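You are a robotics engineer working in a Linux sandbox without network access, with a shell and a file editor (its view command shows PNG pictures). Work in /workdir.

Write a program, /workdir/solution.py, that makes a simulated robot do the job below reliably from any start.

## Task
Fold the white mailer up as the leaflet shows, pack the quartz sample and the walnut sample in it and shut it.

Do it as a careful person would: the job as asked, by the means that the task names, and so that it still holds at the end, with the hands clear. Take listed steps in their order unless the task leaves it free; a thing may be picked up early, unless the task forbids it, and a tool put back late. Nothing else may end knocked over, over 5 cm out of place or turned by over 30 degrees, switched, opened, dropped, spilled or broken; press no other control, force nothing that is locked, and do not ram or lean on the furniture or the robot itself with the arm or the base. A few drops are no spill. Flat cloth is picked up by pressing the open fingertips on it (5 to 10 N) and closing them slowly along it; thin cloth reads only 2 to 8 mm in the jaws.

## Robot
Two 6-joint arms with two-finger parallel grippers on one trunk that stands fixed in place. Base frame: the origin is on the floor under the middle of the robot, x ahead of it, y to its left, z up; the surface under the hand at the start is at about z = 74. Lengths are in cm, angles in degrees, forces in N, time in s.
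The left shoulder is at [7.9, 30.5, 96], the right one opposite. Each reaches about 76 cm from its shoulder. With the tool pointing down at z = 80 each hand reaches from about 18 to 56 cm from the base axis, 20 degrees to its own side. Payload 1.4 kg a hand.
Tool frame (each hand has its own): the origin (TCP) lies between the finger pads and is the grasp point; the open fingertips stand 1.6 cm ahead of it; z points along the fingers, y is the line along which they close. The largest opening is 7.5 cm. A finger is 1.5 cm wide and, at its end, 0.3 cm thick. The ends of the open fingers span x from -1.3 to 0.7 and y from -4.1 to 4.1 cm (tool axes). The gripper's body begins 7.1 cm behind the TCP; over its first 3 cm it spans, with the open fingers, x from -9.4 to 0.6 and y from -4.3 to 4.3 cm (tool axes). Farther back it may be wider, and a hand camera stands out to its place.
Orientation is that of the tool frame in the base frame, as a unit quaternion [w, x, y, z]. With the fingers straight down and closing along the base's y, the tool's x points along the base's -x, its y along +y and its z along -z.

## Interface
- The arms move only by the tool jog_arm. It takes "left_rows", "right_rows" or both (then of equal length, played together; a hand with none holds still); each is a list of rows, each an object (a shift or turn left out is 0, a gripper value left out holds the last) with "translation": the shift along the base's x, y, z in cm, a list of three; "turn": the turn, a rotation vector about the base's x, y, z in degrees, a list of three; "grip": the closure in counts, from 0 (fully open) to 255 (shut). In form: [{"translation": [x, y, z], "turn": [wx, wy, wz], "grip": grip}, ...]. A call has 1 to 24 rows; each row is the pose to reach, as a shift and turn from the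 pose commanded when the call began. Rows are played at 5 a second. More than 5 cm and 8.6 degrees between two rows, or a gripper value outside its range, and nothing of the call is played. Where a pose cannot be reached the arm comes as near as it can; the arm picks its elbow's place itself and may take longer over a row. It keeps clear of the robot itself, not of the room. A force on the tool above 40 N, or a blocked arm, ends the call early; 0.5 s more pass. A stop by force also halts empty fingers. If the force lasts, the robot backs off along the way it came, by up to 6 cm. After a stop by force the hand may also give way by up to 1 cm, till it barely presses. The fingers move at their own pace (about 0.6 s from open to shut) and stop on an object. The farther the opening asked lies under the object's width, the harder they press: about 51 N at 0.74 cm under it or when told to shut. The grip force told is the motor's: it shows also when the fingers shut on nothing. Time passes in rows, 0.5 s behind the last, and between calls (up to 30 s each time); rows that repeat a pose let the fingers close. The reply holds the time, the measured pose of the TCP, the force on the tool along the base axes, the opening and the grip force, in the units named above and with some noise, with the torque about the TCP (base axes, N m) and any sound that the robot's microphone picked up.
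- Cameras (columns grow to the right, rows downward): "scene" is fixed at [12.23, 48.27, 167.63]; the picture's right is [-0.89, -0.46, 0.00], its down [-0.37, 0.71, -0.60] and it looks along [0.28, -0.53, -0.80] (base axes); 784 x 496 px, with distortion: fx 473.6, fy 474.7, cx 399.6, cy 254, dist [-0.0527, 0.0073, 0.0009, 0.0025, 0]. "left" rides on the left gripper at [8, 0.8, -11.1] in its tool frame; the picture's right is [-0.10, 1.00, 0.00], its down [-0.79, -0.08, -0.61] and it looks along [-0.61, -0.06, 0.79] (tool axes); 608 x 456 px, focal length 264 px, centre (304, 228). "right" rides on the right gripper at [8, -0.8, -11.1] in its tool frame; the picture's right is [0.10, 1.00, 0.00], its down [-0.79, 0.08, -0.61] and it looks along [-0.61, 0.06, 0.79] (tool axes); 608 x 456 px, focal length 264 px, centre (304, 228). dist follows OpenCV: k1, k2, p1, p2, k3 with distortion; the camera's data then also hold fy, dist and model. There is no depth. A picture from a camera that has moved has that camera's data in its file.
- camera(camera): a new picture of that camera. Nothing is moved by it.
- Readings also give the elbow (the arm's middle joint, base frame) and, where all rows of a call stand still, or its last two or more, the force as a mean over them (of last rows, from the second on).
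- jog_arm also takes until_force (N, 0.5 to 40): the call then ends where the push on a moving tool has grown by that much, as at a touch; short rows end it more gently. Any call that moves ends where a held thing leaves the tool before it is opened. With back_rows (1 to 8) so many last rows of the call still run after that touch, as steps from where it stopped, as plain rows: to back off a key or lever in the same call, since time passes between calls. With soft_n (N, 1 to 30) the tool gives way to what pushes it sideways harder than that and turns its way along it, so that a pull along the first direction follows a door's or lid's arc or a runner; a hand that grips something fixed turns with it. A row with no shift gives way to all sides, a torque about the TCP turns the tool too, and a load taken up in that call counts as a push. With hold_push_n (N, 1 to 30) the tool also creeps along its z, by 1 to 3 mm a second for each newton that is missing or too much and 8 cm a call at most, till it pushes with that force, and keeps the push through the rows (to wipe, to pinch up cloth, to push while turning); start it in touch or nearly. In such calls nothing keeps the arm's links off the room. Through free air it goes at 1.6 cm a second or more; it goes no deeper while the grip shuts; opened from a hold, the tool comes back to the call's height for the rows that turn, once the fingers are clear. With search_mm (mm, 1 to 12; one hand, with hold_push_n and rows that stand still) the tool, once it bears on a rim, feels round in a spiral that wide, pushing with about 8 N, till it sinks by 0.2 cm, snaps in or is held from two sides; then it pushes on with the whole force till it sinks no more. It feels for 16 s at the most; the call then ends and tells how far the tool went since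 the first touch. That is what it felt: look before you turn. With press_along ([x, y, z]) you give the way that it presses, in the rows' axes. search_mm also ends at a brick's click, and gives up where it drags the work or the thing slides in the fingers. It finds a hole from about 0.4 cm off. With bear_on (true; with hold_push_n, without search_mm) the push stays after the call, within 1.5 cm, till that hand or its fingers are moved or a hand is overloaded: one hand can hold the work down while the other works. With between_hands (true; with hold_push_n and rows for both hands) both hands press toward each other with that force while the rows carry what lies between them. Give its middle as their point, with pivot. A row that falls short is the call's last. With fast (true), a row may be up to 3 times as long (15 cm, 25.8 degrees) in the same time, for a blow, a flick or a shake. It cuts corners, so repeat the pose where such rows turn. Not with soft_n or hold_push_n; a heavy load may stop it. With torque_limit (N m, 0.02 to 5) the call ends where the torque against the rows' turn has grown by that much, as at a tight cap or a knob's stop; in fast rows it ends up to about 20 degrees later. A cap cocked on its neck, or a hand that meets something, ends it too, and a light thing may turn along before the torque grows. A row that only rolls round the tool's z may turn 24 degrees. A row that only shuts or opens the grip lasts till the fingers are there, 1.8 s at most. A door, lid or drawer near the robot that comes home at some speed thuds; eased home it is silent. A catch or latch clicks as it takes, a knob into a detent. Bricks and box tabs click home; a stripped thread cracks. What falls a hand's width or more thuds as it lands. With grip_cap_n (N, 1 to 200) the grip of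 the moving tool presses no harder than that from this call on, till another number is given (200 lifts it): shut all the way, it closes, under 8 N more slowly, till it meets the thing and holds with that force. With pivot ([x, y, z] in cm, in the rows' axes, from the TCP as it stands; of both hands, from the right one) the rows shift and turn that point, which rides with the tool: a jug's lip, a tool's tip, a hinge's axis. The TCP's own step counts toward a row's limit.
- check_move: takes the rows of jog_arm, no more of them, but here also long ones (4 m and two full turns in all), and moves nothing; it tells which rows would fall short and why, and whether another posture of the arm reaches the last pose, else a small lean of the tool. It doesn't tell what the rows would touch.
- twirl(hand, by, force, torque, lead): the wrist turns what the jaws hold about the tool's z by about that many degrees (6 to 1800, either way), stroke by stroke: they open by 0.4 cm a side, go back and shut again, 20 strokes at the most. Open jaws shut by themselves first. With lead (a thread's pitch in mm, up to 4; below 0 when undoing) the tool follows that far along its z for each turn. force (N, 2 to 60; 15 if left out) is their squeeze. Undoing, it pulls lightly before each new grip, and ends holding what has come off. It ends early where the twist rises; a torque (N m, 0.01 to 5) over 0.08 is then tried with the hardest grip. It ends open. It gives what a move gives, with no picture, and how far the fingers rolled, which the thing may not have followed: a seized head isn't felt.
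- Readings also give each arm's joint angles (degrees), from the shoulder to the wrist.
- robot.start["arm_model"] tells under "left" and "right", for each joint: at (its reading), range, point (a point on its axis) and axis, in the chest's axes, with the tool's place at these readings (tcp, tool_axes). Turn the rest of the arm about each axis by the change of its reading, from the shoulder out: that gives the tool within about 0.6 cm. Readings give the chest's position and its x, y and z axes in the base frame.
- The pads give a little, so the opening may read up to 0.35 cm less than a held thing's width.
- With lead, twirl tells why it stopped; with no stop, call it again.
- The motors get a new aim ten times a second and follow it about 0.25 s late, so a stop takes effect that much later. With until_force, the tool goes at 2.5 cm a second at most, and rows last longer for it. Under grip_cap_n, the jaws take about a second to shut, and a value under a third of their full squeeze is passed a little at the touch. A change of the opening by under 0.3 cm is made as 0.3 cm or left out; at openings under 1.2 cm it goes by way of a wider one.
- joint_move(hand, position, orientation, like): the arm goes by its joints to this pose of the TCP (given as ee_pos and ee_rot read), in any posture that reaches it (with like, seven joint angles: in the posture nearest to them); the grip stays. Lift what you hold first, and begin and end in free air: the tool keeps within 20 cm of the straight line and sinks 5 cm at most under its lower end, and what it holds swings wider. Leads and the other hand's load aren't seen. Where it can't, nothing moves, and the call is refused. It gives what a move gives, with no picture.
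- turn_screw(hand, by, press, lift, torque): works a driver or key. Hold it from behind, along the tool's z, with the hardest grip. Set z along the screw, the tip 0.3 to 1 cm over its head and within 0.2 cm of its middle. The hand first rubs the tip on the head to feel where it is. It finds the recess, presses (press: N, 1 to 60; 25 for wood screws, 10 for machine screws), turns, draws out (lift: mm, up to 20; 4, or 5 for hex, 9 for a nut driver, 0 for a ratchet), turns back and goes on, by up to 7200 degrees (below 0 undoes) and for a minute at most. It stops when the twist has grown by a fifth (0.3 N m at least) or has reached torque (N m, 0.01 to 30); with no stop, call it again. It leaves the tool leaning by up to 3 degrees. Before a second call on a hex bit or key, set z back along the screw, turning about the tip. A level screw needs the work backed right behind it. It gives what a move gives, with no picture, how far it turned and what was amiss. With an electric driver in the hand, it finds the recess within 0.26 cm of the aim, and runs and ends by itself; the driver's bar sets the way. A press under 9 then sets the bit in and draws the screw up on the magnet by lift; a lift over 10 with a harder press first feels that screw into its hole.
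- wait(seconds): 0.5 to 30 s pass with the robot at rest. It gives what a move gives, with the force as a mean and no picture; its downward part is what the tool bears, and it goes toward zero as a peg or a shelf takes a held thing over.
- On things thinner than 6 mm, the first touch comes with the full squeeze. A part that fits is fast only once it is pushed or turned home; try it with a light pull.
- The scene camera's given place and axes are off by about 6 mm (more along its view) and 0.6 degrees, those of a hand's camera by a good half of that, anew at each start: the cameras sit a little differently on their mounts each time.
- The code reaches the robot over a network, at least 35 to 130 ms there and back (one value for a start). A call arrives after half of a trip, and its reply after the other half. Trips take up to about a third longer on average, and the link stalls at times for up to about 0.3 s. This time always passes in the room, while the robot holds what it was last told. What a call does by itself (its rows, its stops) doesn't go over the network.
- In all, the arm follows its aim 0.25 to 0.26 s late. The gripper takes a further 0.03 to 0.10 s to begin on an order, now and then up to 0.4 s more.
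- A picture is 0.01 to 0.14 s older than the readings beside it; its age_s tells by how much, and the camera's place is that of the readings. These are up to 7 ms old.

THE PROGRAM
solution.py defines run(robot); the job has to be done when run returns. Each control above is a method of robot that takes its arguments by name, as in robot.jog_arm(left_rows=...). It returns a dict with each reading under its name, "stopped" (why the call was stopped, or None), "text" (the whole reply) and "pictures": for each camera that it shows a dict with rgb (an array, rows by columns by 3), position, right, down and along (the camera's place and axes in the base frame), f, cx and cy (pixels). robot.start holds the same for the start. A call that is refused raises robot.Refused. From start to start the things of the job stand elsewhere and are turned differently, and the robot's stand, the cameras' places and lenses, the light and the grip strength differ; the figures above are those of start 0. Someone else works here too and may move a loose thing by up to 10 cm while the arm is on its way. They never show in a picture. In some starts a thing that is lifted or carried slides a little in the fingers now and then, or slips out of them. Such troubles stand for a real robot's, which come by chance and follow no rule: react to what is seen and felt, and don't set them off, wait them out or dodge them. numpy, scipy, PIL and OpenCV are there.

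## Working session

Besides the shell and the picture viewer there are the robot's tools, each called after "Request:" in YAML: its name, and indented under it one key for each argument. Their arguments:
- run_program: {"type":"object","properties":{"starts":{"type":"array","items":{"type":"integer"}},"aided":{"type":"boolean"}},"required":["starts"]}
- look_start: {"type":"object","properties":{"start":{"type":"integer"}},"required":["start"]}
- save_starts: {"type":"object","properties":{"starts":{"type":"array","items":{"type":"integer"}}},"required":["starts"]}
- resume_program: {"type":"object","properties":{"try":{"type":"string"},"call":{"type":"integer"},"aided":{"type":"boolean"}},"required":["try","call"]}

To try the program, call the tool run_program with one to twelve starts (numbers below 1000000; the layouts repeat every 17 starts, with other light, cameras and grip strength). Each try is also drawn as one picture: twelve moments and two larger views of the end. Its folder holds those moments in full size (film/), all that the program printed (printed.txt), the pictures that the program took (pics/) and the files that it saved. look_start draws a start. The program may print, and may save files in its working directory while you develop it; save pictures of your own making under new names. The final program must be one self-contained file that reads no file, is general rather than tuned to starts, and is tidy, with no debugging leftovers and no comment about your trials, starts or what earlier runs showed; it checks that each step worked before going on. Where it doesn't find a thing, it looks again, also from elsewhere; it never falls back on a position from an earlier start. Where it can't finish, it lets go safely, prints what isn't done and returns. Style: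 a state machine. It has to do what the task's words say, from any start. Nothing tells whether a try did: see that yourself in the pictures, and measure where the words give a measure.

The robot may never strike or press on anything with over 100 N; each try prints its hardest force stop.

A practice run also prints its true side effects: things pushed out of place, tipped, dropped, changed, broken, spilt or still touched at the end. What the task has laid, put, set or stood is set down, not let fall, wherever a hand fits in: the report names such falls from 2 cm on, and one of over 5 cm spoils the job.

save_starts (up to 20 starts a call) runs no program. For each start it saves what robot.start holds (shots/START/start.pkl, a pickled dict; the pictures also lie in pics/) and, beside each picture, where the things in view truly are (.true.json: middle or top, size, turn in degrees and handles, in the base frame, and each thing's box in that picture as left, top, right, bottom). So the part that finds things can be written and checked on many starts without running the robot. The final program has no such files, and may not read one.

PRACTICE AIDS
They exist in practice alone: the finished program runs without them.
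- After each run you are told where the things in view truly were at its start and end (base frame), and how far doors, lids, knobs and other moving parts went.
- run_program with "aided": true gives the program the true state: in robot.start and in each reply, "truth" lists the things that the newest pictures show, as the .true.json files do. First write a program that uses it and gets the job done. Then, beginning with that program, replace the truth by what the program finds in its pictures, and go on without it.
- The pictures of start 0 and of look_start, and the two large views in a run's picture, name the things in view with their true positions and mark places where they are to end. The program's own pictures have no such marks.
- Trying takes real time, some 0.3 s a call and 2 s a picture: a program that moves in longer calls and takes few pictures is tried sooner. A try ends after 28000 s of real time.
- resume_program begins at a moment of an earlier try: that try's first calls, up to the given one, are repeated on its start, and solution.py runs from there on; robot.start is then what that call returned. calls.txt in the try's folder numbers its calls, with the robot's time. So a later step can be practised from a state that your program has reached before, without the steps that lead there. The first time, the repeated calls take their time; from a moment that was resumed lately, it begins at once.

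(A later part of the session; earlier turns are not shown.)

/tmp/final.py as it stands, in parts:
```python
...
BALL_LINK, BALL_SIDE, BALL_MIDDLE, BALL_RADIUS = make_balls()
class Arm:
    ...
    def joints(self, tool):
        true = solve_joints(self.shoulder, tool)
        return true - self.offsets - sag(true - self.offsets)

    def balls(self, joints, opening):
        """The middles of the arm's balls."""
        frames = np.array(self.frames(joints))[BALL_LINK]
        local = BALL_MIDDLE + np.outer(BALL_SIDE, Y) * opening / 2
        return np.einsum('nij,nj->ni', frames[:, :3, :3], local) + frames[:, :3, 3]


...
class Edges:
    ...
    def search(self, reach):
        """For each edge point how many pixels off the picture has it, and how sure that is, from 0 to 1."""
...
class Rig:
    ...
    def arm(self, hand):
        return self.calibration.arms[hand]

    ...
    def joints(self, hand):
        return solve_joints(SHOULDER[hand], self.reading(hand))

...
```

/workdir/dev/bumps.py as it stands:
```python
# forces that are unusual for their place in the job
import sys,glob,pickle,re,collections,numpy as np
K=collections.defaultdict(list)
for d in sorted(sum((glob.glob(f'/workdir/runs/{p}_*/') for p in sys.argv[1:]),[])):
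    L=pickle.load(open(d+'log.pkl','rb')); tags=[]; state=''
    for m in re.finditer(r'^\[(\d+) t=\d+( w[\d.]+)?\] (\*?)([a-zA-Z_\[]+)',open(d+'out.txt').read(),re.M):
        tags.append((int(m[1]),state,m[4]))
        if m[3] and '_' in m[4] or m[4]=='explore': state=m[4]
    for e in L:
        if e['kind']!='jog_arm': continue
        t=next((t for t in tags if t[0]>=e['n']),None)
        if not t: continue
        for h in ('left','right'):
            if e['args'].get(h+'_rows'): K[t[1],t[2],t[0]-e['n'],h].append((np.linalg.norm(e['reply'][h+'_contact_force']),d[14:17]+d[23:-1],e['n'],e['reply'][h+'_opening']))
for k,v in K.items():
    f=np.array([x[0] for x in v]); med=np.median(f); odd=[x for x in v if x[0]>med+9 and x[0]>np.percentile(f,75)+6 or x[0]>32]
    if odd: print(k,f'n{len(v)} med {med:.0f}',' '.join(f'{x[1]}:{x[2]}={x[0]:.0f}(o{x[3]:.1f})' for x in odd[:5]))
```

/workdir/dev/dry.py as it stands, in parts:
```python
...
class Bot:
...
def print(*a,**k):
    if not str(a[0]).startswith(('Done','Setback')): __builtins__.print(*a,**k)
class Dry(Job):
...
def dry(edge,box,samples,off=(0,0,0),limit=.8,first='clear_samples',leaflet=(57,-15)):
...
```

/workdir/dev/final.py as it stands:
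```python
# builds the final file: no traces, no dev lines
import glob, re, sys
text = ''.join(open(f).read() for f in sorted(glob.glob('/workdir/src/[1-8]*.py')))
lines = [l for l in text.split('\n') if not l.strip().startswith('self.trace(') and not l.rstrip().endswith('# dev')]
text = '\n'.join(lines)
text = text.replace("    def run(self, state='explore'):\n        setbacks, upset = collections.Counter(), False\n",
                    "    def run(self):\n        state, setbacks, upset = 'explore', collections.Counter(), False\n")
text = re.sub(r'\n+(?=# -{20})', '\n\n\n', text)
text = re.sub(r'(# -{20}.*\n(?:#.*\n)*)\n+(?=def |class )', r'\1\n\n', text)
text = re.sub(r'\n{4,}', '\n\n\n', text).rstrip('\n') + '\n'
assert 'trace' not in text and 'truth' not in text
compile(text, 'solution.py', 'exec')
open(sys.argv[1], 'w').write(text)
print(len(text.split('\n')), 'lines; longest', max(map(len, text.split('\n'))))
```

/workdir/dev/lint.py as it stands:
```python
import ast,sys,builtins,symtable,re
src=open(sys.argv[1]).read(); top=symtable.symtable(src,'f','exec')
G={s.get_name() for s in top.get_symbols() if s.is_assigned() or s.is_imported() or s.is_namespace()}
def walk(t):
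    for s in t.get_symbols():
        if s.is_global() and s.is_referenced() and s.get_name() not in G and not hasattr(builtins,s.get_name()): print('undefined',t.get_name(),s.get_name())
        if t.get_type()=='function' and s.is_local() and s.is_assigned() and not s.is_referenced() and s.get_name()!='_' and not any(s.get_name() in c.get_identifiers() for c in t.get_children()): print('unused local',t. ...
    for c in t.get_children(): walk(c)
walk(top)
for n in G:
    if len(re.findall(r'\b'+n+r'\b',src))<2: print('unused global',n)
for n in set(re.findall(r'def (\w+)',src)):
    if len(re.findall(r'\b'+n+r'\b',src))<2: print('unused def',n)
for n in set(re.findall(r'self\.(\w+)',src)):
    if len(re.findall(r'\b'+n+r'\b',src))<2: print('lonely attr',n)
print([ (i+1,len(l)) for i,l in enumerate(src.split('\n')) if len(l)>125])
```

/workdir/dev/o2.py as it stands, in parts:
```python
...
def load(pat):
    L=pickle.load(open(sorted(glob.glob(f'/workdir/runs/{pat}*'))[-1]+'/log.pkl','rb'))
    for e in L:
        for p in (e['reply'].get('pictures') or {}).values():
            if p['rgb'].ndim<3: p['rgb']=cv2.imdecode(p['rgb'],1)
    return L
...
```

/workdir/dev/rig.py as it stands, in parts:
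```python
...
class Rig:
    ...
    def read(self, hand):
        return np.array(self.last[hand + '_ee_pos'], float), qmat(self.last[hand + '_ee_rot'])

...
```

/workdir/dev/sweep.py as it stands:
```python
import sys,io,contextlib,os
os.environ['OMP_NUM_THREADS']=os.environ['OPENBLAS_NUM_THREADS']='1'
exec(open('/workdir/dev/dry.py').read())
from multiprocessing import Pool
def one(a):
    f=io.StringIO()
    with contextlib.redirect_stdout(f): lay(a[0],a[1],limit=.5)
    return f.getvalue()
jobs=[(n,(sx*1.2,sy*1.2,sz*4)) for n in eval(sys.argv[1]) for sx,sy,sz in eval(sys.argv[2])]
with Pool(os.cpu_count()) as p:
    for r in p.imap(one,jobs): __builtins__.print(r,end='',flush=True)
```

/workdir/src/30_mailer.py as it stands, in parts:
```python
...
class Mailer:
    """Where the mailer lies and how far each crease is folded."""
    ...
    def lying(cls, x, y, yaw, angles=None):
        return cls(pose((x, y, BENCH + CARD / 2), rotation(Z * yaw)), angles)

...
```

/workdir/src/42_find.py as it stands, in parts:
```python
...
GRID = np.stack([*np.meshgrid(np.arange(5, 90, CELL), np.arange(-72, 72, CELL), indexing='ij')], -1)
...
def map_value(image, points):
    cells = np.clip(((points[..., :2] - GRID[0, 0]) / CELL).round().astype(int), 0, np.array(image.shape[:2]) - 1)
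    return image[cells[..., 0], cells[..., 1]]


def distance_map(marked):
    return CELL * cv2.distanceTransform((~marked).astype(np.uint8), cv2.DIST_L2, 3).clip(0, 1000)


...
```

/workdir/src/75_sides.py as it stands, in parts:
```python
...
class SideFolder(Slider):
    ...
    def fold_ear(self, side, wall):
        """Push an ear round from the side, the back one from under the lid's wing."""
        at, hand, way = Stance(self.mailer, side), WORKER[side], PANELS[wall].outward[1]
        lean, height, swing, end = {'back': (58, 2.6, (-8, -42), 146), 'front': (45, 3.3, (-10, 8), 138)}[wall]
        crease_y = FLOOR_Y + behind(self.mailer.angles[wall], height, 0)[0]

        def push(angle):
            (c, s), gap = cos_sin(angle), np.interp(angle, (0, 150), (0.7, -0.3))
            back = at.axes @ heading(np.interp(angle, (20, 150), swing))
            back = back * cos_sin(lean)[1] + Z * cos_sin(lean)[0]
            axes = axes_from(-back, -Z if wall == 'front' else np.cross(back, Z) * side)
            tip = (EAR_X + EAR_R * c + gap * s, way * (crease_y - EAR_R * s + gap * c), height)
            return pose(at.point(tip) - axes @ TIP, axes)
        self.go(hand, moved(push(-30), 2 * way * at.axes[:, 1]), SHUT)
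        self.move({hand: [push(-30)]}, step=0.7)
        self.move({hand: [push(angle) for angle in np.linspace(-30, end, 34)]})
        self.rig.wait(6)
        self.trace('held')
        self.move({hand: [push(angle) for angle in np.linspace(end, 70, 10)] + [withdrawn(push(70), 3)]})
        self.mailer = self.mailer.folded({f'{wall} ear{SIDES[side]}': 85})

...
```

```bash
cd /workdir; python - <<'E'
import pickle,glob
L=pickle.load(open('runs/070_start170001/log.pkl','rb')); print(L[100].keys(), L[100]['args'].keys())
for r in ('170001','170002','170010','255011','255014','255003'):
    L=pickle.load(open(f'runs/070_start{r}/log.pkl','rb'))
    T={t['name']:t for e in L for t in e['reply'].get('truth') or []}; print(T.get('mailer leaflet'))
E
cat > /tmp/e7.py <<'E'
exec(open('/workdir/dev/dry.py').read())
import re
for d in sorted(glob.glob('/workdir/runs/070_*/')):
    o=open(d+'out.txt').read(); n=re.search(r'\[(\d+) t=\d+ w[\d.]+\] \*fold_ears',o)[1]; S=eval(open(f'{d}state{n}.txt').read()[6:])
    m=np.zeros(GRID.shape[:2],bool)
    for k,a,b in S['clutter']: m[k,a:b+1]=True
    bot=Bot(); J=Dry(bot); bot.job=J; J.clutter=distance_map(m); J.edge=S['edge']; J.mailer=Mailer.lying(38.2,3,-88,{'front':87,'back':85})
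    got=[]
    J.go=lambda h,t,o:got.append(t); J.move=lambda p,**k:got.append(p['right'][0]); J.fold_ear(1,'back')
    s=''
    for t in got[:2]:
        b=J.rig.arm('right').balls(J.rig.arm('right').joints(t),0); g=map_value(J.clutter,b)-BALL_RADIUS; k=g.argmin(); s+=f' {g[k]:.1f} {b[k].round(0)}'
    print(d[-7:-1],s,'foot x',GRID[m][:,0].min() if m.any() else None)
E
python /tmp/e7.py
```

```text
dict_keys(['kind', 'n', 'args', 'reply', 'rows', 'before']) dict_keys([])
{'name': 'mailer leaflet', 'centre': [68.9, -45.9, 87.3], 'size': [42.0, 19.3, 26.5], 'yaw': -79.0, 'tilt': 0, 'foot_top_z': [74.0, 100.5]}
{'name': 'mailer leaflet', 'centre': [68.8, -43.4, 87.3], 'size': [42.0, 19.3, 26.5], 'yaw': -91.0, 'tilt': 0, 'foot_top_z': [74.0, 100.5]}
{'name': 'mailer leaflet', 'centre': [69.3, -50.8, 87.3], 'size': [42.0, 19.3, 26.5], 'yaw': -103.0, 'tilt': 0, 'foot_top_z': [74.0, 100.5]}
{'name': 'mailer leaflet', 'centre': [70.7, -38.4, 87.3], 'size': [42.0, 19.3, 26.5], 'yaw': -97.0, 'tilt': 0, 'foot_top_z': [74.0, 100.5]}
{'name': 'mailer leaflet', 'centre': [74.0, -49.8, 87.3], 'size': [42.0, 19.3, 26.5], 'yaw': -104.0, 'tilt': 0, 'foot_top_z': [74.0, 100.5]}
{'name': 'mailer leaflet', 'centre': [77.3, -47.3, 87.3], 'size': [42.0, 19.3, 26.5], 'yaw': -102.0, 'tilt': 0, 'foot_top_z': [74.0, 100.5]}
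170001  -1.1 [ 58. -25.  88.] -1.0 [ 56. -25.  88.] foot x 57.5
170002  -1.2 [ 58. -25.  88.] 0.5 [ 56. -25.  88.] foot x 59.5
170005  1.3 [ 58. -25.  88.] 3.2 [ 56. -25.  88.] foot x 63.0
170006  8.0 [ 58. -25.  88.] 9.7 [ 56. -25.  88.] foot x 60.0
170010  5.7 [ 58. -25.  88.] 7.4 [ 56. -25.  88.] foot x 58.0
255001  -0.6 [ 58. -25.  88.] -0.3 [ 56. -25.  88.] foot x 58.0
255002  -1.6 [ 58. -25.  88.] 0.3 [ 56. -25.  88.] foot x 59.5
255003  11.6 [ 58. -25.  88.] 13.3 [ 56. -25.  88.] foot x 65.5
255010  5.9 [ 58. -25.  88.] 7.6 [ 56. -25.  88.] foot x 58.0
255011  1.8 [ 58. -25.  88.] 3.6 [ 56. -25.  88.] foot x 60.0
255014  9.8 [ 58. -25.  88.] 11.5 [ 56. -25.  88.] foot x 61.0
255015  7.9 [ 58. -25.  88.] 9.6 [ 56. -25.  88.] foot x 63.0
```

```bash
cd /workdir; sed -i 's/moved(push(-30), 2 \* way/moved(push(-30), 1.4 * way/' src/75_sides.py; python - <<'E'
import pickle
L=pickle.load(open('runs/070_start170001/log.pkl','rb')); print(L[261]['rows'] if not isinstance(L[261]['rows'],dict) else {k:(len(v) if hasattr(v,'__len__') else v) for k,v in L[261]['rows'].items()})
E
grep -n "rows" dev/dbg2.py | head
```

```text
{'right_rows': 3}
19:            LOG.append(dict(kind=name, n=s.n, args={a: b for a, b in k.items() if not a.endswith('rows')}, reply=packed(r), rows={a: b[-1] for a, b in k.items() if a.endswith('rows')}, before=before))
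```

```bash
cd /workdir; sed -i "s/if e\['args'\].get(h+'_rows'):/if h+'_rows' in e['rows']:/" dev/bumps.py; python dev/bumps.py 070 063 062 | cut -c1-220
```

```text
('clear_samples', 'taken', 1, 'left') n26 med 2 06322:71=20(o7.5)
('drag_blank', 'pressed', 0, 'left') n91 med 13 06323:96=27(o0.0) 070170005:121=26(o0.0)
('drag_blank', 'pressed', 0, 'right') n91 med 8 06322:110=18(o0.0) 06323:83=20(o0.0) 06324:111=31(o0.0) 06324:123=19(o0.0) 06328:113=19(o0.0)
('drag_blank', 'short', 0, 'right') n251 med 10 06324:124=21(o0.0) 06324:125=22(o0.0) 06328:115=19(o0.0)
('fold_ears', 'held', 5, 'left') n50 med 15 06318:280=29(o0.2)
('fold_ears', 'held', 3, 'right') n50 med 2 070170001:253=17(o0.0) 070255001:252=19(o0.0)
('fold_ears', 'held', 3, 'left') n51 med 2 070255011:261=17(o0.0)
('make_sides', 'lowered', 0, 'left') n47 med 4 070170010:334=24(o0.3) 070255014:369=24(o0.2)
('make_sides', 'pinched', 0, 'left') n27 med 13 06326:340=24(o2.4) 070255002:314=22(o2.1)
('make_sides', 'dragged', 0, 'left') n37 med 24 06326:345=34(o2.4)
('make_sides', 'above', 2, 'left') n27 med 5 06324:325=17(o0.9) 06324:375=23(o0.9) 06324:425=24(o0.9) 06324:475=22(o0.8)
('make_sides', 'seated', 4, 'left') n19 med 6 06230:359=17(o0.0) 06323:298=22(o0.0)
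('make_sides', 'seated', 3, 'left') n23 med 16 06323:299=27(o0.0)
('make_sides', 'seated', 1, 'left') n23 med 27 06323:301=32(o0.0)
('make_sides', 'lowered', 7, 'left') n23 med 2 070170010:327=12(o0.3)
('make_sides', 'dragged', 0, 'right') n67 med 20 06322:390=32(o0.9)
('make_sides', 'light', 2, 'right') n19 med 7 070255002:316=19(o0.2)
('make_sides', 'above', 2, 'right') n23 med 4 06322:397=17(o0.9)
('make_sides', 'seen', 7, 'left') n34 med 3 06324:350=14(o0.2) 06324:398=14(o0.2) 06324:448=13(o0.2)
('pack_samples', 'down', 0, 'left') n25 med 3 070170001:453=17(o4.9) 070255011:499=16(o5.0)
('pack_samples', 'down', 0, 'right') n24 med 2 06318:508=23(o4.9) 070170001:500=23(o4.9)
('fold_wings', 'held', 7, 'left') n23 med 4 06318:562=14(o0.3) 070255011:584=14(o0.3)
('fold_wings', 'held', 1, 'right') n23 med 3 06328:549=13(o0.0)
('lower_lid', 'down', 1, 'right') n22 med 5 06329:618=19(o0.0)
('crease_tuck', '[', 0, 'left') n154 med 4 06329:634=19(o5.0)
('tuck_in', '[', 0, 'left') n168 med 3 06329:715=13(o3.5) 06329:716=17(o2.7)
('clear_samples', 'taken', 1, 'right') n15 med 2 06326:77=20(o7.5)
('clear_samples', 'taken', 0, 'right') n15 med 3 06326:78=14(o0.0)
('clear_samples', 'drag_blank', 1, 'right') n13 med 1 070170005:83=10(o7.5)
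('make_sides', 'seen', 9, 'left') n14 med 2 06324:334=17(o0.1) 06324:382=17(o0.1) 06324:432=15(o0.1)
('make_sides', 'SETBACK', 1, 'left') n4 med 34 06324:332=34(o0.0) 06324:380=32(o0.0) 06324:430=33(o0.0) 06324:481=36(o0.0)
('press_lid', 'SETBACK', 3, 'left') n2 med 18 06329:662=33(o0.0)
('press_lid', 'SETBACK', 2, 'left') n2 med 34 06329:663=37(o0.0)
('press_lid', 'SETBACK', 1, 'left') n2 med 35 06329:664=39(o0.0)
```

```bash
cd /workdir; python dev/final.py /workdir/solution.py; python dev/lint.py solution.py | grep -v "unused local"; cp solution.py keep/final_v3.py; diff keep/final_v2.py solution.py; python dev/sweep.py "(1,)" "[(0,0,0),(1,-1,1)]"
```

```text
2111 lines; longest 125
[]
693c693
<     """The x of the bench's front edge: the last step in colour that the views agree on; None if they show none."""
---
>     """The x of the bench's front edge: the greatest step in colour that the views agree on; None if they show none."""
703,705c703,705
<     leads = [min(profile[k], 0.3) + profile[k] / 100 - profile[k + 3:rows[-1] + 8].max() for k in rows]
<     top = rows[np.argmax(leads)] + np.arange(-1, 2)
<     return float(np.average(xs[top], weights=profile[top] ** 2)) if max(leads) > 0.03 else None
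---
>     top = rows[profile[rows].argmax()] + np.arange(-1, 2)
>     plain = profile[top[1]] > profile[top[1] + 3:rows[-1] + 8].max() + 0.03
>     return float(np.average(xs[top], weights=profile[top] ** 2)) if plain else None
1501a1502
> SPLAY = {'back': -16, 'front': -11}  # creasing a wall bends its ears back against the side flaps
1527c1528
<             return at.hand(tip, (35, 12) if self.edge < 21 else (20, 24), 90)
---
>             return at.hand(tip, (35, 22) if self.edge < 21 else (20, 24), 90)
1684a1686
>         self.mailer = self.mailer.folded({f'{wall} ear{tag}': SPLAY[wall] for wall in SPLAY for tag in SIDES.values()})
1737,1740c1739,1741
<         name = f'{wall} ear{SIDES[side]}'
<         start = self.mailer.angles[name] - 30
<         self.go(hand, push(start), SHUT)
<         self.move({hand: [push(angle) for angle in np.linspace(start, end, 34)]})
---
>         self.go(hand, moved(push(-30), 1.4 * way * at.axes[:, 1]), SHUT)
>         self.move({hand: [push(-30)]}, step=0.7)
>         self.move({hand: [push(angle) for angle in np.linspace(-30, end, 34)]})
1743c1744
<         self.mailer = self.mailer.folded({name: 85})
---
>         self.mailer = self.mailer.folded({f'{wall} ear{SIDES[side]}': 85})
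# 1 edge 18.4 off (0.0, 0.0, 0): calls 510 pics 144 rows 3504 cpu 55 take_front/tip_blank rdeck=0.3; take_front rdeck=0.4
# 1 edge 18.4 off (1.2, -1.2, 4): calls 565 pics 168 rows 3709 cpu 70 fold_ear/go rclutter=-0.1; fold_ears/fold_ear rclutter=0.4
```

Request:
run_program:
  starts: [340001,340011,340014,340002,340003,340004,340007,340008,340009,340012,340015,340016]

```text
start 340001: the program ran to its end; ended at 387 s after 196 calls; force stops 0; side effects: none; picture: runs/071_start340001/film.png
truly, at the start (base frame, cm): white mailer middle [41.5, -7.7, 74.1], turned -74.0 degrees; quartz sample middle [37.2, 21.2, 74.9], turned 24.0 degrees; white mailer inside top [41.9, -7.6, 74.3], turned -74.0 degrees; walnut sample middle [33.5, -48.5, 74.9], turned -23.0 degrees; white mailer left front ear middle [29.9, 1.5, 74.1], turned to -0.0 degrees (shut 90.0, open 0.0); white mailer left outer wall middle [38.0, 4.8, 74.1], turned to -0.0 degrees (shut 90.0, open 0.0); white mailer left wall top middle [37.1, 8.2, 74.1], turned to 0.0 degrees (shut 90.0, open 0.0); white mailer front wall middle [33.1, -10.1, 74.1], turned to 0.0 degrees (shut 90.0, open 0.0); white mailer left inner wall middle [36.2, 11.5, 74.1], turned to 0.0 degrees (shut 90.0, open 0.0); white mailer right front ear middle [36.4, -21.6, 74.1], turned to -0.0 degrees (shut 90.0, open 0.0); white mailer left back ear middle [46.6, 6.2, 74.1], turned to 0.0 degrees (shut 90.0, open 0.0); white mailer right outer wall middle [45.0, -20.2, 74.1], turned to -0.0 degrees (shut 90.0, open 0.0); white mailer back wall middle [50.0, -5.3, 74.1], turned to -0.0 degrees (shut 90.0, open 0.0); white mailer right wall top middle [45.9, -23.6, 74.1], turned to 0.0 degrees (shut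 90.0, open 0.0); white mailer right inner wall middle [46.9, -26.9, 74.1], turned to 0.0 degrees (shut 90.0, open 0.0); white mailer left lid wing middle [55.4, 7.6, 74.1], turned to 0.0 degrees (shut 90.0, open 0.0)
truly, at the end (base frame, cm): white mailer middle [30.9, 17.0, 74.2], turned -175.0 degrees; quartz sample middle [44.7, 50.0, 74.9], turned 2.0 degrees; white mailer inside top [30.9, 16.6, 74.3], turned -175.0 degrees; walnut sample middle [33.5, -48.5, 74.9], turned -23.0 degrees; white mailer front wall middle [30.1, 25.8, 74.2], turned to 0.0 degrees (shut 90.0, open 0.0); white mailer right front ear middle [18.2, 24.5, 74.2], turned to 0.0 degrees (shut 90.0, open 0.0); white mailer left front ear middle [42.0, 26.8, 74.2], turned to 0.0 degrees (shut 90.0, open 0.0); white mailer right outer wall middle [18.0, 15.8, 74.2], turned to 0.0 degrees (shut 90.0, open 0.0); white mailer right wall top middle [14.5, 15.5, 74.2], turned to 0.1 degrees (shut 90.0, open 0.0); white mailer left outer wall middle [43.9, 18.2, 74.2], turned to 0.0 degrees (shut 90.0, open 0.0); white mailer right inner wall middle [11.1, 15.2, 74.2], turned to 0.0 degrees (shut 90.0, open 0.0); white mailer left wall top middle [47.3, 18.5, 74.2], turned to 0.3 degrees (shut 90.0, open 0.0); white mailer left inner wall middle [50.7, 18.9, 74.2], turned to 0.1 degrees (shut 90.0, open 0.0); white mailer back wall middle [31.7, 8.2, 74.2], turned to -0.0 degrees (shut 90.0, open 0.0); white mailer tuck flap middle [33.3, -8.6, 74.2], turned to 0.0 degrees (shut 90.0, open 0.0); white mailer right back ear middle [19.8, 7.3, 74.2], turned to 0.1 degrees (shut 90.0, open 0.0)
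truly, parts that move: white mailer left front ear turns from 90 (shut) to 0 (open) degrees: -0 at the start, -0 to -0 on the way, 0 at the end; white mailer left outer wall turns from 90 (shut) to 0 (open) degrees: -0 at the start, -0 to -0 on the way, 0 at the end; white mailer left wall top turns from 90 (shut) to 0 (open) degrees: 0 at the start, 0 to 0.3 on the way, 0.3 at the end; white mailer front wall turns from 90 (shut) to 0 (open) degrees: 0 at the start, 0 to 0 on the way, 0 at the end; white mailer left inner wall turns from 90 (shut) to 0 (open) degrees: 0 at the start, 0 to 0.1 on the way, 0.1 at the end; white mailer right front ear turns from 90 (shut) to 0 (open) degrees: -0 at the start, -0 to -0 on the way, 0 at the end; white mailer left back ear turns from 90 (shut) to 0 (open) degrees: 0 at the start, -0.1 to 0.1 on the way, 0.1 at the end; white mailer right outer wall turns from 90 (shut) to 0 (open) degrees: -0 at the start, -0 to -0 on the way, 0 at the end
Setback while trying to take hold of the front wall: a move was cut short.
Setback while trying to take hold of the front wall: a move was cut short.
Setback while trying to take hold of the front wall: a move was cut short.
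Setback while trying to take hold of the front wall: a move was cut short.
Not done: take hold of the front wall; crease the back wall; raise the back wall; crease the front wall; raise the front wall; fold the ears in; roll and lock the side walls; pack the samples; fold the lid's wings in; crease the lid; crease the tuck flap; tuck the flap in; shut the lid.

start 340011: the program ran to its end; ended at 1335 s after 605 calls; force stops 0; side effects: none; picture: runs/071_start340011/film.png
truly, at the start (base frame, cm): white mailer middle [38.2, -2.2, 74.1], turned -173.0 degrees; quartz sample middle [35.7, 31.2, 74.9], turned -27.0 degrees; white mailer inside top [38.2, -2.6, 74.3], turned -173.0 degrees; walnut sample middle [42.3, -41.6, 74.9], turned 35.0 degrees; white mailer lid middle [40.3, -19.6, 74.1], turned to -0.0 degrees (shut 90.0, open 0.0); white mailer right lid wing middle [29.3, -20.9, 74.1], turned to 0.0 degrees (shut 90.0, open 0.0); white mailer back wall middle [39.2, -11.0, 74.1], turned to -0.0 degrees (shut 90.0, open 0.0); white mailer right back ear middle [27.3, -12.3, 74.1], turned to 0.0 degrees (shut 90.0, open 0.0); white mailer tuck flap middle [41.2, -27.8, 74.1], turned to -0.0 degrees (shut 90.0, open 0.0); white mailer front wall middle [37.1, 6.5, 74.1], turned to 0.0 degrees (shut 90.0, open 0.0); white mailer right front ear middle [25.2, 4.9, 74.1], turned to -0.0 degrees (shut 90.0, open 0.0); white mailer left lid wing middle [51.2, -18.3, 74.1], turned to 0.0 degrees (shut 90.0, open 0.0); white mailer right outer wall middle [25.3, -3.8, 74.1], turned to -0.0 degrees (shut 90.0, open 0.0); white mailer left back ear middle [51.1, -9.4, 74.1], turned to 0.0 degrees (shut 90.0, open 0.0); white mailer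 right wall top middle [21.8, -4.2, 74.1], turned to -0.0 degrees (shut 90.0, open 0.0); white mailer right inner wall middle [18.4, -4.6, 74.1], turned to -0.0 degrees (shut 90.0, open 0.0)
truly, at the end (base frame, cm): white mailer front wall middle [37.7, 12.7, 77.3], turned to 89.5 degrees (shut 90.0, open 0.0); white mailer tuck flap middle [37.7, 12.4, 77.2], turned to 88.1 degrees (shut 90.0, open 0.0); white mailer right wall top middle [28.1, 7.2, 80.4], turned to 92.3 degrees (shut 90.0, open 0.0); white mailer right outer wall middle [27.8, 7.2, 77.3], turned to 89.6 degrees (shut 90.0, open 0.0); white mailer right inner wall middle [28.5, 7.1, 77.3], turned to 87.1 degrees (shut 90.0, open 0.0); white mailer lid middle [37.6, 7.0, 80.2], turned to 91.5 degrees (shut 90.0, open 0.0); white mailer left wall top middle [47.1, 7.0, 80.5], turned to 87.5 degrees (shut 90.0, open 0.0)
truly, parts that move: white mailer lid turns from 90 (shut) to 0 (open) degrees: -0 at the start, -3.8 to 91.5 on the way, 91.5 at the end; white mailer right lid wing turns from 90 (shut) to 0 (open) degrees: 0 at the start, 0 to 162.2 on the way, 95.6 at the end; white mailer back wall turns from 90 (shut) to 0 (open) degrees: -0 at the start, -0.7 to 149.8 on the way, 90.9 at the end; white mailer right back ear turns from 90 (shut) to 0 (open) degrees: 0 at the start, -34.5 to 150.6 on the way, 89.5 at the end; white mailer tuck flap turns from 90 (shut) to 0 (open) degrees: -0 at the start, -0 to 107.6 on the way, 88.1 at the end; white mailer front wall turns from 90 (shut) to 0 (open) degrees: 0 at the start, 0 to 147.9 on the way, 89.5 at the end; white mailer right front ear turns from 90 (shut) to 0 (open) degrees: -0 at the start, -27.2 to 147.3 on the way, 89.5 at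 the end; white mailer left lid wing turns from 90 (shut) to 0 (open) degrees: 0 at the start, 0 to 159 on the way, 93.5 at the end
Done: the mailer is folded, packed and shut.

start 340014: the program ran to its end; ended at 1367 s after 632 calls; force stops 0; side effects: none; picture: runs/071_start340014/film.png
truly, at the start (base frame, cm): white mailer middle [39.6, -15.0, 74.1], turned -40.0 degrees; quartz sample middle [34.7, 11.8, 74.9], turned -13.0 degrees; white mailer inside top [39.9, -14.7, 74.3], turned -40.0 degrees; walnut sample middle [31.5, -42.5, 74.9], turned -55.0 degrees; white mailer left inner wall middle [24.3, -2.3, 74.1], turned to 0.0 degrees (shut 90.0, open 0.0); white mailer left wall top middle [26.9, -4.5, 74.1], turned to 0.0 degrees (shut 90.0, open 0.0); white mailer left outer wall middle [29.6, -6.7, 74.1], turned to -0.0 degrees (shut 90.0, open 0.0); white mailer left back ear middle [35.9, -0.7, 74.1], turned to 0.0 degrees (shut 90.0, open 0.0); white mailer right front ear middle [43.3, -29.3, 74.1], turned to -0.0 degrees (shut 90.0, open 0.0); white mailer left front ear middle [24.9, -14.0, 74.1], turned to -0.0 degrees (shut 90.0, open 0.0); white mailer front wall middle [34.0, -21.8, 74.1], turned to 0.0 degrees (shut 90.0, open 0.0); white mailer left lid wing middle [42.3, 5.5, 74.1], turned to 0.0 degrees (shut 90.0, open 0.0); white mailer back wall middle [45.3, -8.2, 74.1], turned to -0.0 degrees (shut 90.0, open 0.0); white mailer right outer wall middle [49.6, -23.3, 74.1], turned to -0.0 degrees (shut 90.0, open 0.0); white mailer right wall top middle [52.3, -25.5, 74.1], turned to 0.0 degrees (shut 90.0, open 0.0); white mailer right inner wall middle [55.0, -27.7, 74.1], turned to 0.0 degrees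 (shut 90.0, open 0.0)
truly, at the end (base frame, cm): white mailer middle [38.3, 6.3, 74.1], turned -179.0 degrees; white mailer front wall middle [38.2, 12.0, 77.3], turned to 89.5 degrees (shut 90.0, open 0.0); white mailer tuck flap middle [38.2, 11.7, 77.2], turned to 88.1 degrees (shut 90.0, open 0.0); white mailer right wall top middle [28.8, 6.2, 80.4], turned to 92.4 degrees (shut 90.0, open 0.0); white mailer right outer wall middle [28.4, 6.2, 77.3], turned to 89.6 degrees (shut 90.0, open 0.0); white mailer right inner wall middle [29.1, 6.2, 77.3], turned to 86.9 degrees (shut 90.0, open 0.0); white mailer lid middle [38.3, 6.2, 80.2], turned to 91.5 degrees (shut 90.0, open 0.0)
truly, parts that move: white mailer left inner wall turns from 90 (shut) to 0 (open) degrees: 0 at the start, 0 to 106.8 on the way, 88.3 at the end; white mailer left wall top turns from 90 (shut) to 0 (open) degrees: 0 at the start, 0 to 99.4 on the way, 91.1 at the end; white mailer left outer wall turns from 90 (shut) to 0 (open) degrees: -0 at the start, -1 to 90.4 on the way, 89.6 at the end; white mailer left back ear turns from 90 (shut) to 0 (open) degrees: 0 at the start, -38 to 152.8 on the way, 89.5 at the end; white mailer right front ear turns from 90 (shut) to 0 (open) degrees: -0 at the start, -25.4 to 144.9 on the way, 89.5 at the end; white mailer left front ear turns from 90 (shut) to 0 (open) degrees: -0 at the start, -25.4 to 152.6 on the way, 89.5 at the end; white mailer front wall turns from 90 (shut) to 0 (open) degrees: 0 at the start, 0 to 147.3 on the way, 89.5 at the end; white mailer left lid wing turns from 90 (shut) to 0 (open) degrees: 0 at the start, 0 to 157.3 on the way, 92.5 at the end
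Done: the mailer is folded, packed and shut.

start 340002: the program ran to its end; ended at 1532 s after 708 calls; force stops 0; side effects: none; picture: runs/071_start340002/film.png
truly, at the start (base frame, cm): white mailer middle [53.5, 13.6, 74.1], turned 126.0 degrees; quartz sample middle [28.4, 30.8, 74.9], turned 176.0 degrees; white mailer inside top [53.2, 13.4, 74.3], turned 126.0 degrees; walnut sample middle [45.6, -16.4, 74.9], turned 115.0 degrees; white mailer right back ear middle [39.5, 18.1, 74.1], turned to 0.0 degrees (shut 90.0, open 0.0); white mailer right lid wing middle [32.9, 12.1, 74.1], turned to 0.0 degrees (shut 90.0, open 0.0); white mailer right inner wall middle [41.7, 29.6, 74.1], turned to 0.0 degrees (shut 90.0, open 0.0); white mailer right wall top middle [43.8, 26.9, 74.1], turned to 0.0 degrees (shut 90.0, open 0.0); white mailer right outer wall middle [45.8, 24.1, 74.1], turned to -0.0 degrees (shut 90.0, open 0.0); white mailer back wall middle [46.4, 8.4, 74.1], turned to -0.0 degrees (shut 90.0, open 0.0); white mailer lid middle [39.5, 3.2, 74.1], turned to -0.0 degrees (shut 90.0, open 0.0); white mailer right front ear middle [53.4, 28.4, 74.1], turned to -0.0 degrees (shut 90.0, open 0.0); white mailer tuck flap middle [32.8, -1.7, 74.1], turned to -0.0 degrees (shut 90.0, open 0.0); white mailer front wall middle [60.6, 18.8, 74.1], turned to 0.0 degrees (shut 90.0, open 0.0); mailer leaflet middle [68.8, -43.4, 87.3], turned -91.0 degrees; white mailer left lid wing middle [46.0, -5.7, 74.1], turned to 0.0 degrees (shut 90.0, open 0.0)
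truly, at the end (base frame, cm): white mailer middle [38.0, 6.8, 74.1], turned -179.0 degrees; white mailer front wall middle [37.9, 12.5, 77.3], turned to 89.5 degrees (shut 90.0, open 0.0); white mailer tuck flap middle [37.9, 12.2, 77.2], turned to 88.1 degrees (shut 90.0, open 0.0); white mailer right wall top middle [28.5, 6.7, 80.4], turned to 92.1 degrees (shut 90.0, open 0.0); white mailer right lid wing middle [29.5, 6.6, 77.9], turned to 94.7 degrees (shut 90.0, open 0.0); white mailer right outer wall middle [28.2, 6.7, 77.3], turned to 89.6 degrees (shut 90.0, open 0.0); white mailer right inner wall middle [28.9, 6.7, 77.3], turned to 87.2 degrees (shut 90.0, open 0.0); white mailer lid middle [38.0, 6.8, 80.2], turned to 91.5 degrees (shut 90.0, open 0.0); mailer leaflet middle [68.8, -43.4, 87.3], turned -91.0 degrees; white mailer left wall top middle [47.5, 7.0, 80.5], turned to 88.9 degrees (shut 90.0, open 0.0)
truly, parts that move: white mailer right back ear turns from 90 (shut) to 0 (open) degrees: 0 at the start, -27.6 to 146.2 on the way, 89.5 at the end; white mailer right lid wing turns from 90 (shut) to 0 (open) degrees: 0 at the start, 0 to 160.8 on the way, 94.7 at the end; white mailer right inner wall turns from 90 (shut) to 0 (open) degrees: 0 at the start, 0 to 106.4 on the way, 87.2 at the end; white mailer right wall top turns from 90 (shut) to 0 (open) degrees: 0 at the start, 0 to 99.4 on the way, 92.1 at the end; white mailer right outer wall turns from 90 (shut) to 0 (open) degrees: -0 at the start, -9.3 to 90.4 on the way, 89.6 at the end; white mailer back wall turns from 90 (shut) to 0 (open) degrees: -0 at the start, -0.3 to 147.8 on the way, 90.9 at the end; white mailer lid turns from 90 (shut) to 0 (open) degrees: -0 at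 the start, -3.5 to 91.5 on the way, 91.5 at the end; white mailer right front ear turns from 90 (shut) to 0 (open) degrees: -0 at the start, -27.8 to 148.4 on the way, 89.5 at the end
Setback while trying to slide the blank to the edge: a move was cut short.
Done: the mailer is folded, packed and shut.

start 340003: the program ran to its end; ended at 1333 s after 618 calls; force stops 0; side effects: none; picture: runs/071_start340003/film.png
truly, at the start (base frame, cm): white mailer middle [43.6, -1.7, 74.1], turned -167.0 degrees; quartz sample middle [47.6, 28.5, 74.9], turned 165.0 degrees; white mailer inside top [43.6, -2.1, 74.3], turned -167.0 degrees; walnut sample middle [44.5, -50.4, 74.9], turned -176.0 degrees; white mailer tuck flap middle [49.4, -26.8, 74.1], turned to -0.0 degrees (shut 90.0, open 0.0); white mailer right lid wing middle [36.8, -21.2, 74.1], turned to 0.0 degrees (shut 90.0, open 0.0)
truly, at the end (base frame, cm): white mailer front wall middle [38.2, 12.1, 77.3], turned to 89.5 degrees (shut 90.0, open 0.0); white mailer tuck flap middle [38.2, 11.8, 77.2], turned to 88.1 degrees (shut 90.0, open 0.0); white mailer right wall top middle [28.6, 6.5, 80.5], turned to 89.6 degrees (shut 90.0, open 0.0); white mailer right lid wing middle [29.6, 6.4, 77.9], turned to 94.7 degrees (shut 90.0, open 0.0); white mailer right outer wall middle [28.3, 6.5, 77.3], turned to 89.6 degrees (shut 90.0, open 0.0); white mailer right inner wall middle [29.0, 6.5, 77.4], turned to 89.7 degrees (shut 90.0, open 0.0); white mailer lid middle [38.1, 6.4, 80.2], turned to 91.5 degrees (shut 90.0, open 0.0)
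truly, parts that move: white mailer tuck flap turns from 90 (shut) to 0 (open) degrees: -0 at the start, -0 to 109.3 on the way, 88.1 at the end; white mailer right lid wing turns from 90 (shut) to 0 (open) degrees: 0 at the start, 0 to 160.8 on the way, 94.7 at the end; white mailer lid turns from 90 (shut) to 0 (open) degrees: -0 at the start, -3.5 to 91.5 on the way, 91.5 at the end; white mailer right back ear turns from 90 (shut) to 0 (open) degrees: 0 at the start, -28.7 to 149.5 on the way, 89.5 at the end; white mailer back wall turns from 90 (shut) to 0 (open) degrees: -0 at the start, -1.1 to 148.6 on the way, 90.9 at the end; white mailer left lid wing turns from 90 (shut) to 0 (open) degrees: 0 at the start, 0 to 162 on the way, 95.5 at the end; white mailer front wall turns from 90 (shut) to 0 (open) degrees: 0 at the start, -0.1 to 148.5 on the way, 89.5 at the end; white mailer left front ear turns from 90 (shut) to 0 (open) degrees: -0 at the start, -27.8 to 149.3 on the way, 89.5 at the end
Setback while trying to tuck the flap in: the tuck flap is not behind the front wall.
Setback while trying to shut the lid: the lid does not stay shut.
Done: the mailer is folded, packed and shut.

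start 340004: the program ran to its end; ended at 1516 s after 687 calls; force stops 0; side effects: none; picture: runs/071_start340004/film.png
truly, at the start (base frame, cm): white mailer middle [48.4, -5.3, 74.1], turned 31.0 degrees; quartz sample middle [44.7, 41.6, 74.9], turned -149.0 degrees; white mailer inside top [48.2, -4.9, 74.3], turned 31.0 degrees; walnut sample middle [47.5, -38.9, 74.9], turned -168.0 degrees; white mailer left inner wall middle [31.4, -15.6, 74.1], turned to -0.0 degrees (shut 90.0, open 0.0); white mailer left wall top middle [34.3, -13.8, 74.1], turned to -0.0 degrees (shut 90.0, open 0.0); white mailer left outer wall middle [37.3, -12.0, 74.1], turned to -0.0 degrees (shut 90.0, open 0.0); white mailer left back ear middle [33.7, -4.1, 74.1], turned to 0.0 degrees (shut 90.0, open 0.0); white mailer left front ear middle [42.7, -18.9, 74.1], turned to -0.0 degrees (shut 90.0, open 0.0); white mailer left lid wing middle [29.9, 4.0, 74.1], turned to 0.0 degrees (shut 90.0, open 0.0); white mailer back wall middle [43.9, 2.3, 74.1], turned to -0.0 degrees (shut 90.0, open 0.0); white mailer front wall middle [53.0, -12.8, 74.1], turned to 0.0 degrees (shut 90.0, open 0.0); white mailer lid middle [39.4, 9.6, 74.1], turned to -0.0 degrees (shut 90.0, open 0.0); white mailer tuck flap middle [35.1, 16.7, 74.1], turned to -0.0 degrees (shut 90.0, open 0.0); white mailer right back ear middle [54.2, 8.4, 74.1], turned to 0.0 degrees (shut 90.0, open 0.0); white mailer right outer wall middle [59.6, 1.5, 74.1], turned to -0.0 degrees (shut 90.0, open 0.0)
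truly, at the end (base frame, cm): white mailer front wall middle [41.5, 12.6, 77.3], turned to 89.5 degrees (shut 90.0, open 0.0); white mailer tuck flap middle [41.5, 12.3, 77.2], turned to 88.1 degrees (shut 90.0, open 0.0); white mailer right wall top middle [31.9, 7.1, 80.4], turned to 92.1 degrees (shut 90.0, open 0.0); white mailer right outer wall middle [31.6, 7.1, 77.3], turned to 89.6 degrees (shut 90.0, open 0.0); white mailer right inner wall middle [32.3, 7.1, 77.3], turned to 87.3 degrees (shut 90.0, open 0.0); white mailer lid middle [41.4, 6.8, 80.2], turned to 91.5 degrees (shut 90.0, open 0.0)
truly, parts that move: white mailer left inner wall turns from 90 (shut) to 0 (open) degrees: -0 at the start, -0 to 102.3 on the way, 87.2 at the end; white mailer left wall top turns from 90 (shut) to 0 (open) degrees: -0 at the start, -0 to 92.4 on the way, 92.1 at the end; white mailer left outer wall turns from 90 (shut) to 0 (open) degrees: -0 at the start, -1 to 90.4 on the way, 89.6 at the end; white mailer left back ear turns from 90 (shut) to 0 (open) degrees: 0 at the start, -40.4 to 149.2 on the way, 89.5 at the end; white mailer left front ear turns from 90 (shut) to 0 (open) degrees: -0 at the start, -24.4 to 144.7 on the way, 89.5 at the end; white mailer left lid wing turns from 90 (shut) to 0 (open) degrees: 0 at the start, 0 to 157 on the way, 92.4 at the end; white mailer back wall turns from 90 (shut) to 0 (open) degrees: -0 at the start, -0.5 to 151.5 on the way, 90.9 at the end; white mailer front wall turns from 90 (shut) to 0 (open) degrees: 0 at the start, 0 to 147 on the way, 89.5 at the end
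Setback while trying to tuck the flap in: the tuck flap is not behind the front wall.
Setback while trying to tuck the flap in: the tuck flap is not behind the front wall.
Done: the mailer is folded, packed and shut.

start 340007: the program ran to its end; ended at 1290 s after 592 calls; force stops 0; side effects: none; picture: runs/071_start340007/film.png
truly, at the start (base frame, cm): white mailer middle [42.5, -5.8, 74.1], turned 162.0 degrees; quartz sample middle [38.4, 25.5, 74.9], turned 172.0 degrees; white mailer inside top [42.4, -6.2, 74.3], turned 162.0 degrees; walnut sample middle [49.9, -42.0, 74.9], turned -8.0 degrees; white mailer lid middle [37.0, -22.4, 74.1], turned to -0.0 degrees (shut 90.0, open 0.0); white mailer right inner wall middle [23.6, 0.5, 74.1], turned to -0.0 degrees (shut 90.0, open 0.0); white mailer right wall top middle [26.9, -0.6, 74.1], turned to -0.0 degrees (shut 90.0, open 0.0); white mailer back wall middle [39.7, -14.2, 74.1], turned to -0.0 degrees (shut 90.0, open 0.0); white mailer right front ear middle [33.9, 6.2, 74.1], turned to -0.0 degrees (shut 90.0, open 0.0); white mailer right outer wall middle [30.2, -1.7, 74.1], turned to -0.0 degrees (shut 90.0, open 0.0); white mailer right lid wing middle [26.5, -18.9, 74.1], turned to 0.0 degrees (shut 90.0, open 0.0); white mailer right back ear middle [28.4, -10.3, 74.1], turned to 0.0 degrees (shut 90.0, open 0.0); white mailer tuck flap middle [34.4, -30.2, 74.1], turned to -0.0 degrees (shut 90.0, open 0.0); white mailer left lid wing middle [47.4, -25.9, 74.1], turned to 0.0 degrees (shut 90.0, open 0.0); white mailer left back ear middle [51.1, -17.9, 74.1], turned to 0.0 degrees (shut 90.0, open 0.0); white mailer front wall middle [45.3, 2.5, 74.1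], turned to 0.0 degrees (shut 90.0, open 0.0)
truly, at the end (base frame, cm): white mailer front wall middle [38.0, 12.3, 77.3], turned to 89.5 degrees (shut 90.0, open 0.0); white mailer tuck flap middle [38.0, 12.0, 77.2], turned to 88.1 degrees (shut 90.0, open 0.0); white mailer right wall top middle [28.4, 6.6, 80.5], turned to 87.4 degrees (shut 90.0, open 0.0); white mailer right lid wing middle [29.4, 6.5, 77.9], turned to 93.9 degrees (shut 90.0, open 0.0); white mailer right outer wall middle [28.1, 6.6, 77.3], turned to 89.6 degrees (shut 90.0, open 0.0); white mailer right inner wall middle [28.8, 6.6, 77.4], turned to 91.9 degrees (shut 90.0, open 0.0); white mailer lid middle [38.0, 6.5, 80.2], turned to 91.5 degrees (shut 90.0, open 0.0)
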